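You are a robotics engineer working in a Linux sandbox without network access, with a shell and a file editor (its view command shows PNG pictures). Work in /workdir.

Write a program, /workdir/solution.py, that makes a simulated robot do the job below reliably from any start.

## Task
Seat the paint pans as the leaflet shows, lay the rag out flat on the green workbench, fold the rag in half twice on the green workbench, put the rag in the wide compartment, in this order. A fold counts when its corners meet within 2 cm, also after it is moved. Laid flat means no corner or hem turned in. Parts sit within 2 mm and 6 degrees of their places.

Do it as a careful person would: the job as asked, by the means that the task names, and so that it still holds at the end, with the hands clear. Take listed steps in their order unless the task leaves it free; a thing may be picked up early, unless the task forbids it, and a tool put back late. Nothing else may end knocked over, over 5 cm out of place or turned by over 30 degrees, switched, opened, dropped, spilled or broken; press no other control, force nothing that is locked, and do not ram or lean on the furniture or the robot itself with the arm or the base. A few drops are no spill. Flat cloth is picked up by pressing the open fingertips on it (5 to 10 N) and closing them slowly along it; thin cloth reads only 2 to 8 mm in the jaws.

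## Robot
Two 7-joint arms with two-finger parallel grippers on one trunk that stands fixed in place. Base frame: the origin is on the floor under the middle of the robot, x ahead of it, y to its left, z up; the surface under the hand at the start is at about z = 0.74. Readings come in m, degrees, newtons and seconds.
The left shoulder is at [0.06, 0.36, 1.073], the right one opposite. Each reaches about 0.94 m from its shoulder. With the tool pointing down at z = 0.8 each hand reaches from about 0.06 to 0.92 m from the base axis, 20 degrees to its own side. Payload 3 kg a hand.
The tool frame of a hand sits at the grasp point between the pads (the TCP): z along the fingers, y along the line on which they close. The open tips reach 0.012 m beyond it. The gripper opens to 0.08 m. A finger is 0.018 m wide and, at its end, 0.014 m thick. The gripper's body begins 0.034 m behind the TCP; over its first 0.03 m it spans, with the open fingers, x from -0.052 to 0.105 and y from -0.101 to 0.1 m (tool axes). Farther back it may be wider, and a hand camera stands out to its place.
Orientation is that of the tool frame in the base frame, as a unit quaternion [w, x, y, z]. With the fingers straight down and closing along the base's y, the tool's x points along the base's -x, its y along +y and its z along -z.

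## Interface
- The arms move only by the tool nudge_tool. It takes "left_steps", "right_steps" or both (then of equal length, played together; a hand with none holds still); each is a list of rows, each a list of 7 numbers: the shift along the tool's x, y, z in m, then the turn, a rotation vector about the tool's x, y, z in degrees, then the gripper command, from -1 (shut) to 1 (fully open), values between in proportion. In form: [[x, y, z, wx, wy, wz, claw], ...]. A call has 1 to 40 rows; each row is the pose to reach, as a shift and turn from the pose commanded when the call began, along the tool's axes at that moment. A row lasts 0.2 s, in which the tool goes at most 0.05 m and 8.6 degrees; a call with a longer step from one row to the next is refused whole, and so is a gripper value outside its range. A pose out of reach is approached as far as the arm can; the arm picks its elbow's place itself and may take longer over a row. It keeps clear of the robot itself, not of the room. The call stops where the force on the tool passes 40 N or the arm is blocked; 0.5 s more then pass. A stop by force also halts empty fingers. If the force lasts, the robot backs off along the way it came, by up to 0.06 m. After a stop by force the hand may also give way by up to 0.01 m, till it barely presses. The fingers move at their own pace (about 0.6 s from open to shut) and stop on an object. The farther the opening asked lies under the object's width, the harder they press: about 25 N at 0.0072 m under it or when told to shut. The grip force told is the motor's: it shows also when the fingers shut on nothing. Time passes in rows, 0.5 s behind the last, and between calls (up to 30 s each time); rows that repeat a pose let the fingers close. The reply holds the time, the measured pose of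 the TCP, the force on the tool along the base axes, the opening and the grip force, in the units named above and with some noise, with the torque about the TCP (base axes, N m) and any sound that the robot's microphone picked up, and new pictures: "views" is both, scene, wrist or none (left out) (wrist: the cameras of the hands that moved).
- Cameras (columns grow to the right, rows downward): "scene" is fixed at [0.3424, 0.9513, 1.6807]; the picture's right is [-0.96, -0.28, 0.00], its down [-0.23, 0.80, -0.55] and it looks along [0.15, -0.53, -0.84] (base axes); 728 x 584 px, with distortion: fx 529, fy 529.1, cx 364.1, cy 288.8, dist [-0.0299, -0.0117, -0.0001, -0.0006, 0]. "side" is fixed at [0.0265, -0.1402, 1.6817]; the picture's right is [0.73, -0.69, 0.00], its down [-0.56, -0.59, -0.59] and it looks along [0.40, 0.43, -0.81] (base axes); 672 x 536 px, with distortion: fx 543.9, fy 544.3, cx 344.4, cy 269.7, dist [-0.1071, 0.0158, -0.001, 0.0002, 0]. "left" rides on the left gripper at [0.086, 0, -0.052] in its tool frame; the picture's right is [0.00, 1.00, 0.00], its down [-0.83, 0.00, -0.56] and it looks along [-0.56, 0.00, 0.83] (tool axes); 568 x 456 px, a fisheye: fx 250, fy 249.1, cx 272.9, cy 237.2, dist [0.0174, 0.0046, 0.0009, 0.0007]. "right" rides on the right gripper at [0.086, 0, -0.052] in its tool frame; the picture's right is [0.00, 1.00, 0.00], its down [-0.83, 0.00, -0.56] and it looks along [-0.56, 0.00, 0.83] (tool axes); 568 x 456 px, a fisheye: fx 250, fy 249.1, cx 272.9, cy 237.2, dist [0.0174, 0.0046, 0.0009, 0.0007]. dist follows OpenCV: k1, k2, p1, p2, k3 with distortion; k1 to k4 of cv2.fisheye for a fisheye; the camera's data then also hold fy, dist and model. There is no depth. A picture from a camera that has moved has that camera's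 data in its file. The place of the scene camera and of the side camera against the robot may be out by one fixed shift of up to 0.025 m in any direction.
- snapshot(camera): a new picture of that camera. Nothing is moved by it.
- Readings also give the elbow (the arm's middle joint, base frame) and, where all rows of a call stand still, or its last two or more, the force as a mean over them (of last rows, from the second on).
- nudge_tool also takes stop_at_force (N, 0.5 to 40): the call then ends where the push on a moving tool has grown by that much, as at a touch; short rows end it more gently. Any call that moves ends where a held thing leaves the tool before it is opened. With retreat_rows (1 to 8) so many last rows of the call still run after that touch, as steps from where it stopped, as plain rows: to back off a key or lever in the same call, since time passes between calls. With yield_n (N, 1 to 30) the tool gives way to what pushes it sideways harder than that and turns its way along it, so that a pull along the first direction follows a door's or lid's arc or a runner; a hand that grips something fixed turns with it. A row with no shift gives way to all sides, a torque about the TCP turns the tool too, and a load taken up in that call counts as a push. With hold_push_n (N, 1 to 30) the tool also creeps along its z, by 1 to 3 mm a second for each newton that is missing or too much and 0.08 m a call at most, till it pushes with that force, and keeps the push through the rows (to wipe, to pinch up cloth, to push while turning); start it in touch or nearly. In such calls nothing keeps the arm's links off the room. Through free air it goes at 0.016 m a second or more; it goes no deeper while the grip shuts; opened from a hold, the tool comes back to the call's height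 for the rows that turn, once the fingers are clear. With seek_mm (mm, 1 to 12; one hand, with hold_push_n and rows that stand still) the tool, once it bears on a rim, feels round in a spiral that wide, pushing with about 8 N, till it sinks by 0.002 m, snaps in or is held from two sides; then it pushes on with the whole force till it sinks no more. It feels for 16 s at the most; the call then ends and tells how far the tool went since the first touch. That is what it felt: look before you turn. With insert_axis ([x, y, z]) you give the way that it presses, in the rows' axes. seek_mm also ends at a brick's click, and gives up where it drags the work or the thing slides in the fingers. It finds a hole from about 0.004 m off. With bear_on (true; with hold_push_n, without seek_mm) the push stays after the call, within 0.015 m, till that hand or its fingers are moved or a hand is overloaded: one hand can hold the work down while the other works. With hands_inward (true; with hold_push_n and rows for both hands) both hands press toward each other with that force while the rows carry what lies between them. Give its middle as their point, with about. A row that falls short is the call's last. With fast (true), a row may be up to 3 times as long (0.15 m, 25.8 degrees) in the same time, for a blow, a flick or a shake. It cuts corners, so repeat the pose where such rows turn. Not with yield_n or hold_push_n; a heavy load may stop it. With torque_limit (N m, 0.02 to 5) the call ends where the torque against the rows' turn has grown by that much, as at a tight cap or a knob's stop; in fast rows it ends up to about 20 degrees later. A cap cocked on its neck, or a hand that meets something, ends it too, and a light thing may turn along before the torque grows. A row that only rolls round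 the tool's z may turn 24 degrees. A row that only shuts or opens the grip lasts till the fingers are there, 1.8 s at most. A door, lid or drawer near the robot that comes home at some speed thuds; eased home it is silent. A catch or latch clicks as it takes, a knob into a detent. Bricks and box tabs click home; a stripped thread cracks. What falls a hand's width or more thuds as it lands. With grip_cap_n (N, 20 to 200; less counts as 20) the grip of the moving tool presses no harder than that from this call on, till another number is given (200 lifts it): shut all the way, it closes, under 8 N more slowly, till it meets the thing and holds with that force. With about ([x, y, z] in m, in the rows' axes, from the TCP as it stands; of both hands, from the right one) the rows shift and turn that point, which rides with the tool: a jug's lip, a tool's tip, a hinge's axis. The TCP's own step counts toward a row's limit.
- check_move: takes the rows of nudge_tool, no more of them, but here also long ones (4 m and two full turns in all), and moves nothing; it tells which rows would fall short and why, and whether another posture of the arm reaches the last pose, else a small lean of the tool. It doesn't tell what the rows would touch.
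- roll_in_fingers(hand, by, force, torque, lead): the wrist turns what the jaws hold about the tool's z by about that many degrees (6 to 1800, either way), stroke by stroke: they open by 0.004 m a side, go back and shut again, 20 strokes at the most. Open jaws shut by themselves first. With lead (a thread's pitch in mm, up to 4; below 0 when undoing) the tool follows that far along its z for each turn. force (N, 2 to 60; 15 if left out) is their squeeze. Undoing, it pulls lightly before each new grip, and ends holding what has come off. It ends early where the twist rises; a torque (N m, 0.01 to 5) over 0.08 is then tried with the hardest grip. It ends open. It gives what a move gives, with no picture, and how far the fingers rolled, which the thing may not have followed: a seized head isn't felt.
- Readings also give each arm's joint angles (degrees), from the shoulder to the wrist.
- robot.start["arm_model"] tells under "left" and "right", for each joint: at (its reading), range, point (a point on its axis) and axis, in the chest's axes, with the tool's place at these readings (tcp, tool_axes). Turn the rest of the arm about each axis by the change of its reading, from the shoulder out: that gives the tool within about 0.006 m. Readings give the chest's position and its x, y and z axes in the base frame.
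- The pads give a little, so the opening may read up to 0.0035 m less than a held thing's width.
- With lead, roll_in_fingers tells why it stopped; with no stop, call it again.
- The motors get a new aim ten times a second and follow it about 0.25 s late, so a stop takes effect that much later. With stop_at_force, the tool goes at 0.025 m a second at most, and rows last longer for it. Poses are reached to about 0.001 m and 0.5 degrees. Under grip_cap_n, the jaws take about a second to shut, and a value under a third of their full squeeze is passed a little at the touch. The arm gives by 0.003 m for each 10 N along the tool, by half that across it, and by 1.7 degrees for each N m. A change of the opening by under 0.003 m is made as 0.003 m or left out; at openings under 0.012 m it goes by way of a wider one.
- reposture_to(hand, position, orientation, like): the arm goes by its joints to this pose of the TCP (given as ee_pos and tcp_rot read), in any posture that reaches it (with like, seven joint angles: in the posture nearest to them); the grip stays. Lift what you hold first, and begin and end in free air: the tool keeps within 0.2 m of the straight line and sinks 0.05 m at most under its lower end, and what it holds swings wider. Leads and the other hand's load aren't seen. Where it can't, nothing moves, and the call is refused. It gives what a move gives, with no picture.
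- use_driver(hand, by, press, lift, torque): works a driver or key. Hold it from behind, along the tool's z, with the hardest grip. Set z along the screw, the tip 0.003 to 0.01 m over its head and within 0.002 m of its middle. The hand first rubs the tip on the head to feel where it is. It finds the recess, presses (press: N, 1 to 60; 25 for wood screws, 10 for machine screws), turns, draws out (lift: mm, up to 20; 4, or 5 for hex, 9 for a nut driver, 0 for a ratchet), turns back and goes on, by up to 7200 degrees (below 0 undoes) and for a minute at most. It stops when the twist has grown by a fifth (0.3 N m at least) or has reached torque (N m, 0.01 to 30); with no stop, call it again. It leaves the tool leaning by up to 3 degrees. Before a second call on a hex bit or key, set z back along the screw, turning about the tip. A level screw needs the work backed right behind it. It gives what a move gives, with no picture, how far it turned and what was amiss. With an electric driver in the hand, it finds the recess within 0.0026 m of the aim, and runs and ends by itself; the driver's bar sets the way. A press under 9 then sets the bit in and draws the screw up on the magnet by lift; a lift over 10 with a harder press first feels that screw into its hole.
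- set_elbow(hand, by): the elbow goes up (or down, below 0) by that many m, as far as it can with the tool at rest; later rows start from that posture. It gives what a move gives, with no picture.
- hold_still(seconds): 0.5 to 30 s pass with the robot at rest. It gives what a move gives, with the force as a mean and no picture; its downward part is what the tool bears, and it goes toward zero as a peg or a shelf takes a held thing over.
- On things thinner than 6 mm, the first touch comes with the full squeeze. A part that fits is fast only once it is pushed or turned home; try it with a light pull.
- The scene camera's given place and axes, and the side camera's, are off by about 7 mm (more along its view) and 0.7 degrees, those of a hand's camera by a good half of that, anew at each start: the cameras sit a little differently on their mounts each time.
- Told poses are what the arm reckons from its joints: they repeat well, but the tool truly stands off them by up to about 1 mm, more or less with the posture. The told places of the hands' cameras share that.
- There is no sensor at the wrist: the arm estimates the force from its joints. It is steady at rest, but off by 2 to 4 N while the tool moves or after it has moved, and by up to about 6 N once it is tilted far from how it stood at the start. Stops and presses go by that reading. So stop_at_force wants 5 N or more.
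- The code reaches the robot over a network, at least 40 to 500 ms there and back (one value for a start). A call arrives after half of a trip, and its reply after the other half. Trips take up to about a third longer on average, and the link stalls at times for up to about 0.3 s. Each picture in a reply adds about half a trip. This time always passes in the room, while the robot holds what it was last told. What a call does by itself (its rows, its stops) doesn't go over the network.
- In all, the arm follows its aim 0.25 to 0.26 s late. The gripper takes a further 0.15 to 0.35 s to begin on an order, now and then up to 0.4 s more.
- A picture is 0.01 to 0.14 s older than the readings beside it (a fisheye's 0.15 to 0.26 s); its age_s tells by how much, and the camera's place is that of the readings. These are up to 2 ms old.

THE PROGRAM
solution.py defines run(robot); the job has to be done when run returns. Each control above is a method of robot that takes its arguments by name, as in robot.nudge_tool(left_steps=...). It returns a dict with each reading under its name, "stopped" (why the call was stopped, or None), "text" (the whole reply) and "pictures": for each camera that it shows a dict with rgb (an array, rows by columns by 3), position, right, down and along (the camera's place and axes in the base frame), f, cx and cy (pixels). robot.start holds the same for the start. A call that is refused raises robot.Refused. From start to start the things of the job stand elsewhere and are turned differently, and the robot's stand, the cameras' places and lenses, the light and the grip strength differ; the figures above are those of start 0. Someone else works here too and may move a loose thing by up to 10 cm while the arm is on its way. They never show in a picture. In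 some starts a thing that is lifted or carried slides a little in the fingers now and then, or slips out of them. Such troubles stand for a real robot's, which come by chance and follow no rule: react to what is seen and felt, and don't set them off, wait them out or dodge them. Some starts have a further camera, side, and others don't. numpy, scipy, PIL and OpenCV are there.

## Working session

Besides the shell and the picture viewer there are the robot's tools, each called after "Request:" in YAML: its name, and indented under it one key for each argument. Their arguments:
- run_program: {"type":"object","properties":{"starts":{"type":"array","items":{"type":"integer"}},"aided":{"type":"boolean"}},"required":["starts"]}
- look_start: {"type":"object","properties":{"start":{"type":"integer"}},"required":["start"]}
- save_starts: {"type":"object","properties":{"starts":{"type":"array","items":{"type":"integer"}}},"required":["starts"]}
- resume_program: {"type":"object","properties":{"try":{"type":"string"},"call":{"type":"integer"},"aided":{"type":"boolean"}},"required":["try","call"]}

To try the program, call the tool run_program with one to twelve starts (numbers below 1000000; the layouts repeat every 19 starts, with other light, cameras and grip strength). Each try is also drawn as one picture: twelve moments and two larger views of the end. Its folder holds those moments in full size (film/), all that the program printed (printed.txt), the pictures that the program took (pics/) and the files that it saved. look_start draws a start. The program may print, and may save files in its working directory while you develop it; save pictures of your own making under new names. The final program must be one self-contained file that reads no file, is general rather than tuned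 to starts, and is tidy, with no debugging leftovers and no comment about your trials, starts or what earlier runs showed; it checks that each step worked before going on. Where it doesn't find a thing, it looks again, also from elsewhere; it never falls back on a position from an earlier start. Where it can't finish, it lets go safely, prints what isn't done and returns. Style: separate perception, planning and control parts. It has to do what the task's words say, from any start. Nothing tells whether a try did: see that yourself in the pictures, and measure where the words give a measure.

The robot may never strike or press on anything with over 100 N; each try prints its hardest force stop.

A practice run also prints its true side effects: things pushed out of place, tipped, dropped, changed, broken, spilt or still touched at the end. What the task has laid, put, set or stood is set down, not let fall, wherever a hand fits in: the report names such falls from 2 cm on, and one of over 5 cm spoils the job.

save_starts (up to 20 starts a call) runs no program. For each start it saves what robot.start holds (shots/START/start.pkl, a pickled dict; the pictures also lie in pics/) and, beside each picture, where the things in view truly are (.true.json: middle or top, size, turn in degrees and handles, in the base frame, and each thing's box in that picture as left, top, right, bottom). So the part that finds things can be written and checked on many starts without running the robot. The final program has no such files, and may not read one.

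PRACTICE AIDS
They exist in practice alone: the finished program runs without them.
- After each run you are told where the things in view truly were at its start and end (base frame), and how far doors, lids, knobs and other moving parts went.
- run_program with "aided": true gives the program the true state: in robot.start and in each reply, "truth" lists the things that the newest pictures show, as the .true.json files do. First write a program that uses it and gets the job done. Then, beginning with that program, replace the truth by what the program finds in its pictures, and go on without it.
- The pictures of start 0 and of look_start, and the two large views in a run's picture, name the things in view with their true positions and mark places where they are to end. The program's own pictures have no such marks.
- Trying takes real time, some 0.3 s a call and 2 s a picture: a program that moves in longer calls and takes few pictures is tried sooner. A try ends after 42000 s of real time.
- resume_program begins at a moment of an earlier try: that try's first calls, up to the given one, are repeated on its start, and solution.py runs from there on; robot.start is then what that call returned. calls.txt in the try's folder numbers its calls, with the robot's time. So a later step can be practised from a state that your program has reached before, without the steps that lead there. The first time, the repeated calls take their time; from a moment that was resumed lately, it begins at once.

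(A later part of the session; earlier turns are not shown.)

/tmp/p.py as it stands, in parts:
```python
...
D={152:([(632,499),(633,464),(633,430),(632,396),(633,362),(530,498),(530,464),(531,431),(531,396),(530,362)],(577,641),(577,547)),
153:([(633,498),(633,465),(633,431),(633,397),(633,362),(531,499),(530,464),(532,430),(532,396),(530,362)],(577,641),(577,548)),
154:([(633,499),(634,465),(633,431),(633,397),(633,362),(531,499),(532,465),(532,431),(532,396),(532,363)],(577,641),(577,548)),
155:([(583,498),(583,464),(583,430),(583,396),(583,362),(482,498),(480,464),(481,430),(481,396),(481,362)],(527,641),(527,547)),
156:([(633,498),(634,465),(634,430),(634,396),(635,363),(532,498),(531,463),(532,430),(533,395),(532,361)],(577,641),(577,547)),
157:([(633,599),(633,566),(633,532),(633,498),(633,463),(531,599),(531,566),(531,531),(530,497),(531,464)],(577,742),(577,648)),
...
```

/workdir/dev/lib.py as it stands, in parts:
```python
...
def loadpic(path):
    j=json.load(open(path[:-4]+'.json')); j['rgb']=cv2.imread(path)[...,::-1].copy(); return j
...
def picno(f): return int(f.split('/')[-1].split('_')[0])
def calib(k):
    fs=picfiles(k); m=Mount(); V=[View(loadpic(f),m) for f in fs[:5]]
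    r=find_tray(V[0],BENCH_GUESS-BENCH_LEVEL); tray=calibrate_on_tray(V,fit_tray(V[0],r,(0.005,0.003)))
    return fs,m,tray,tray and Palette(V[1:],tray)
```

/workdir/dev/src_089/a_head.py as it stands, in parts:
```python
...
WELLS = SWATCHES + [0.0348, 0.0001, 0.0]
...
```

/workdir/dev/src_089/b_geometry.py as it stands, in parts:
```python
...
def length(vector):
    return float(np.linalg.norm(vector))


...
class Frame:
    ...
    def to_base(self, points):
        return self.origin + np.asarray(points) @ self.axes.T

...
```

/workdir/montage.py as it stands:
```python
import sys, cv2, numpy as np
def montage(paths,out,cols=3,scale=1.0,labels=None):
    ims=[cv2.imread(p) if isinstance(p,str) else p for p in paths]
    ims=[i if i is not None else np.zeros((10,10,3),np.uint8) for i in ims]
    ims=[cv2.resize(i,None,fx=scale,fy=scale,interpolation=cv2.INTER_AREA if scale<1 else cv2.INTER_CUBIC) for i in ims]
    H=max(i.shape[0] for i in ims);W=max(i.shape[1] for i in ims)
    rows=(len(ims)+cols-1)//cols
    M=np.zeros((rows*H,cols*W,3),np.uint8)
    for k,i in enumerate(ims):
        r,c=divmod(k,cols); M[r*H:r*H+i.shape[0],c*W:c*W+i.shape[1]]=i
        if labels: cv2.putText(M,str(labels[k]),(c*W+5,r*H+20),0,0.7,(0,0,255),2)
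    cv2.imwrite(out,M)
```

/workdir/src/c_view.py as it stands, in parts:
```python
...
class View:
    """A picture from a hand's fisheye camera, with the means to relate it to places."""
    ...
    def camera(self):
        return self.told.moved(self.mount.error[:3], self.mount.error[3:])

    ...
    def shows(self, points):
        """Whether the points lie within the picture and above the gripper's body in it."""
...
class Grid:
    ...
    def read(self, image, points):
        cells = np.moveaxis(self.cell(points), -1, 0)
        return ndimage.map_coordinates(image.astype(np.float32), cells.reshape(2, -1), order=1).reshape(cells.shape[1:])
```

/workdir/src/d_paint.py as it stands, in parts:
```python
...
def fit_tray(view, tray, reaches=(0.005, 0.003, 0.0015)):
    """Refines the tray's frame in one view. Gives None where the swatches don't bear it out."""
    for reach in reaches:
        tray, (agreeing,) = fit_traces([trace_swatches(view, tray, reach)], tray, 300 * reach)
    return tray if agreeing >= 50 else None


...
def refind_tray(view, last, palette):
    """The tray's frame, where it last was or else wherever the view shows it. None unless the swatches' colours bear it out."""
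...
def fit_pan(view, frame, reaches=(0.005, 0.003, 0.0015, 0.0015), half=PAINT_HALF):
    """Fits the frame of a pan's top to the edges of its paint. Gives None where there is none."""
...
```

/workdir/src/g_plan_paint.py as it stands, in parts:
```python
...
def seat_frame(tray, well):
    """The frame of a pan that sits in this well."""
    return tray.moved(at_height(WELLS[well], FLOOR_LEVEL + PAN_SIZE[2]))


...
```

View /workdir/runs/096_start163/film.png

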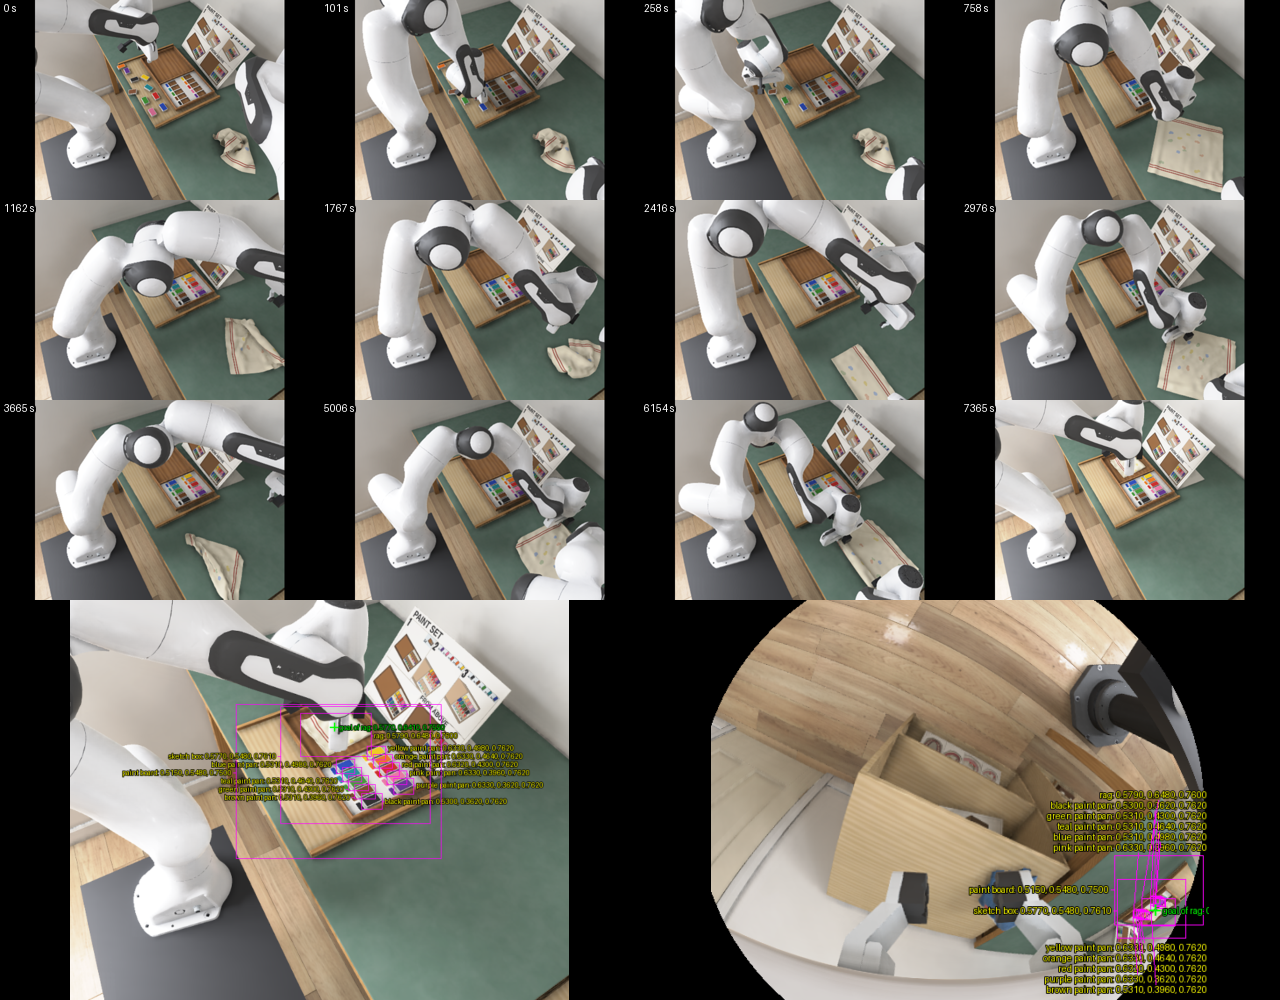

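```bash
cd /workdir; cat >> /tmp/p.py <<'E'
print('with the box angle free inside its reported rounding')
yaw={160:1,162:1}
for s,(p,c,b) in D.items():
    r=[]
    for a in np.radians(yaw.get(s,0)+np.linspace(-.5,.5,21)):
        R=np.array([[np.cos(a),np.sin(a)],[-np.sin(a),np.cos(a)]]); e=np.linalg.norm((np.array(p)-b)@R.T-W,axis=1); r.append(((e**2).sum(),e.max().round(1),np.degrees(a).round(2)))
    print(s,*min(r)[1:])
E
python /tmp/p.py | tail -13
cat > /tmp/q.py <<'E'
exec(open('/workdir/dev/lib.py').read())
for s in (156,161,162):
    fs,m,tray,P=calib(f'96:{s}')
    for f in fs[::-1][:40]:
        v=View(loadpic(f),m)
        if length((v.camera.origin-tray.origin))>0.26 or not v.shows(tray.to_base(WELLS)).all(): continue
        t=refind_tray(v,tray,P); t=t and fit_tray(v,t)
        if not t: continue
        pans=[fit_pan(v,seat_frame(t,w),(0.002,0.0015,0.0015)) for w in range(10)]
        print(s,picno(f),'tray yaw',round(t.yaw,2),[p and round(float(length((p.origin-seat_frame(t,w).origin)[:2]))*1e3,1) for w,p in enumerate(pans)]); break
E
python /tmp/q.py
```

```text
with the box angle free inside its reported rounding
152 1.5 -0.1
153 1.3 0.1
154 1.2 0.25
155 1.2 0.05
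156 1.0 0.5
157 1.2 0.05
158 1.5 -0.05
159 1.3 0.15
160 0.8 0.75
161 1.3 -0.5
162 1.5 0.85
163 1.1 -0.05
156 709 tray yaw 0.36 [3.0, 2.6, 4.9, 2.8, None, 1.4, 0.9, 0.3, 0.3, 1.3]
161 2284 tray yaw -0.66 [0.7, 0.5, 1.3, 0.4, 0.7, 0.7, 0.5, 0.3, 0.3, 0.4]
162 1129 tray yaw 1.08 [1.6, 1.7, 2.5, 1.9, 0.4, 1.4, 0.1, 0.6, 0.5, 0.1]
```

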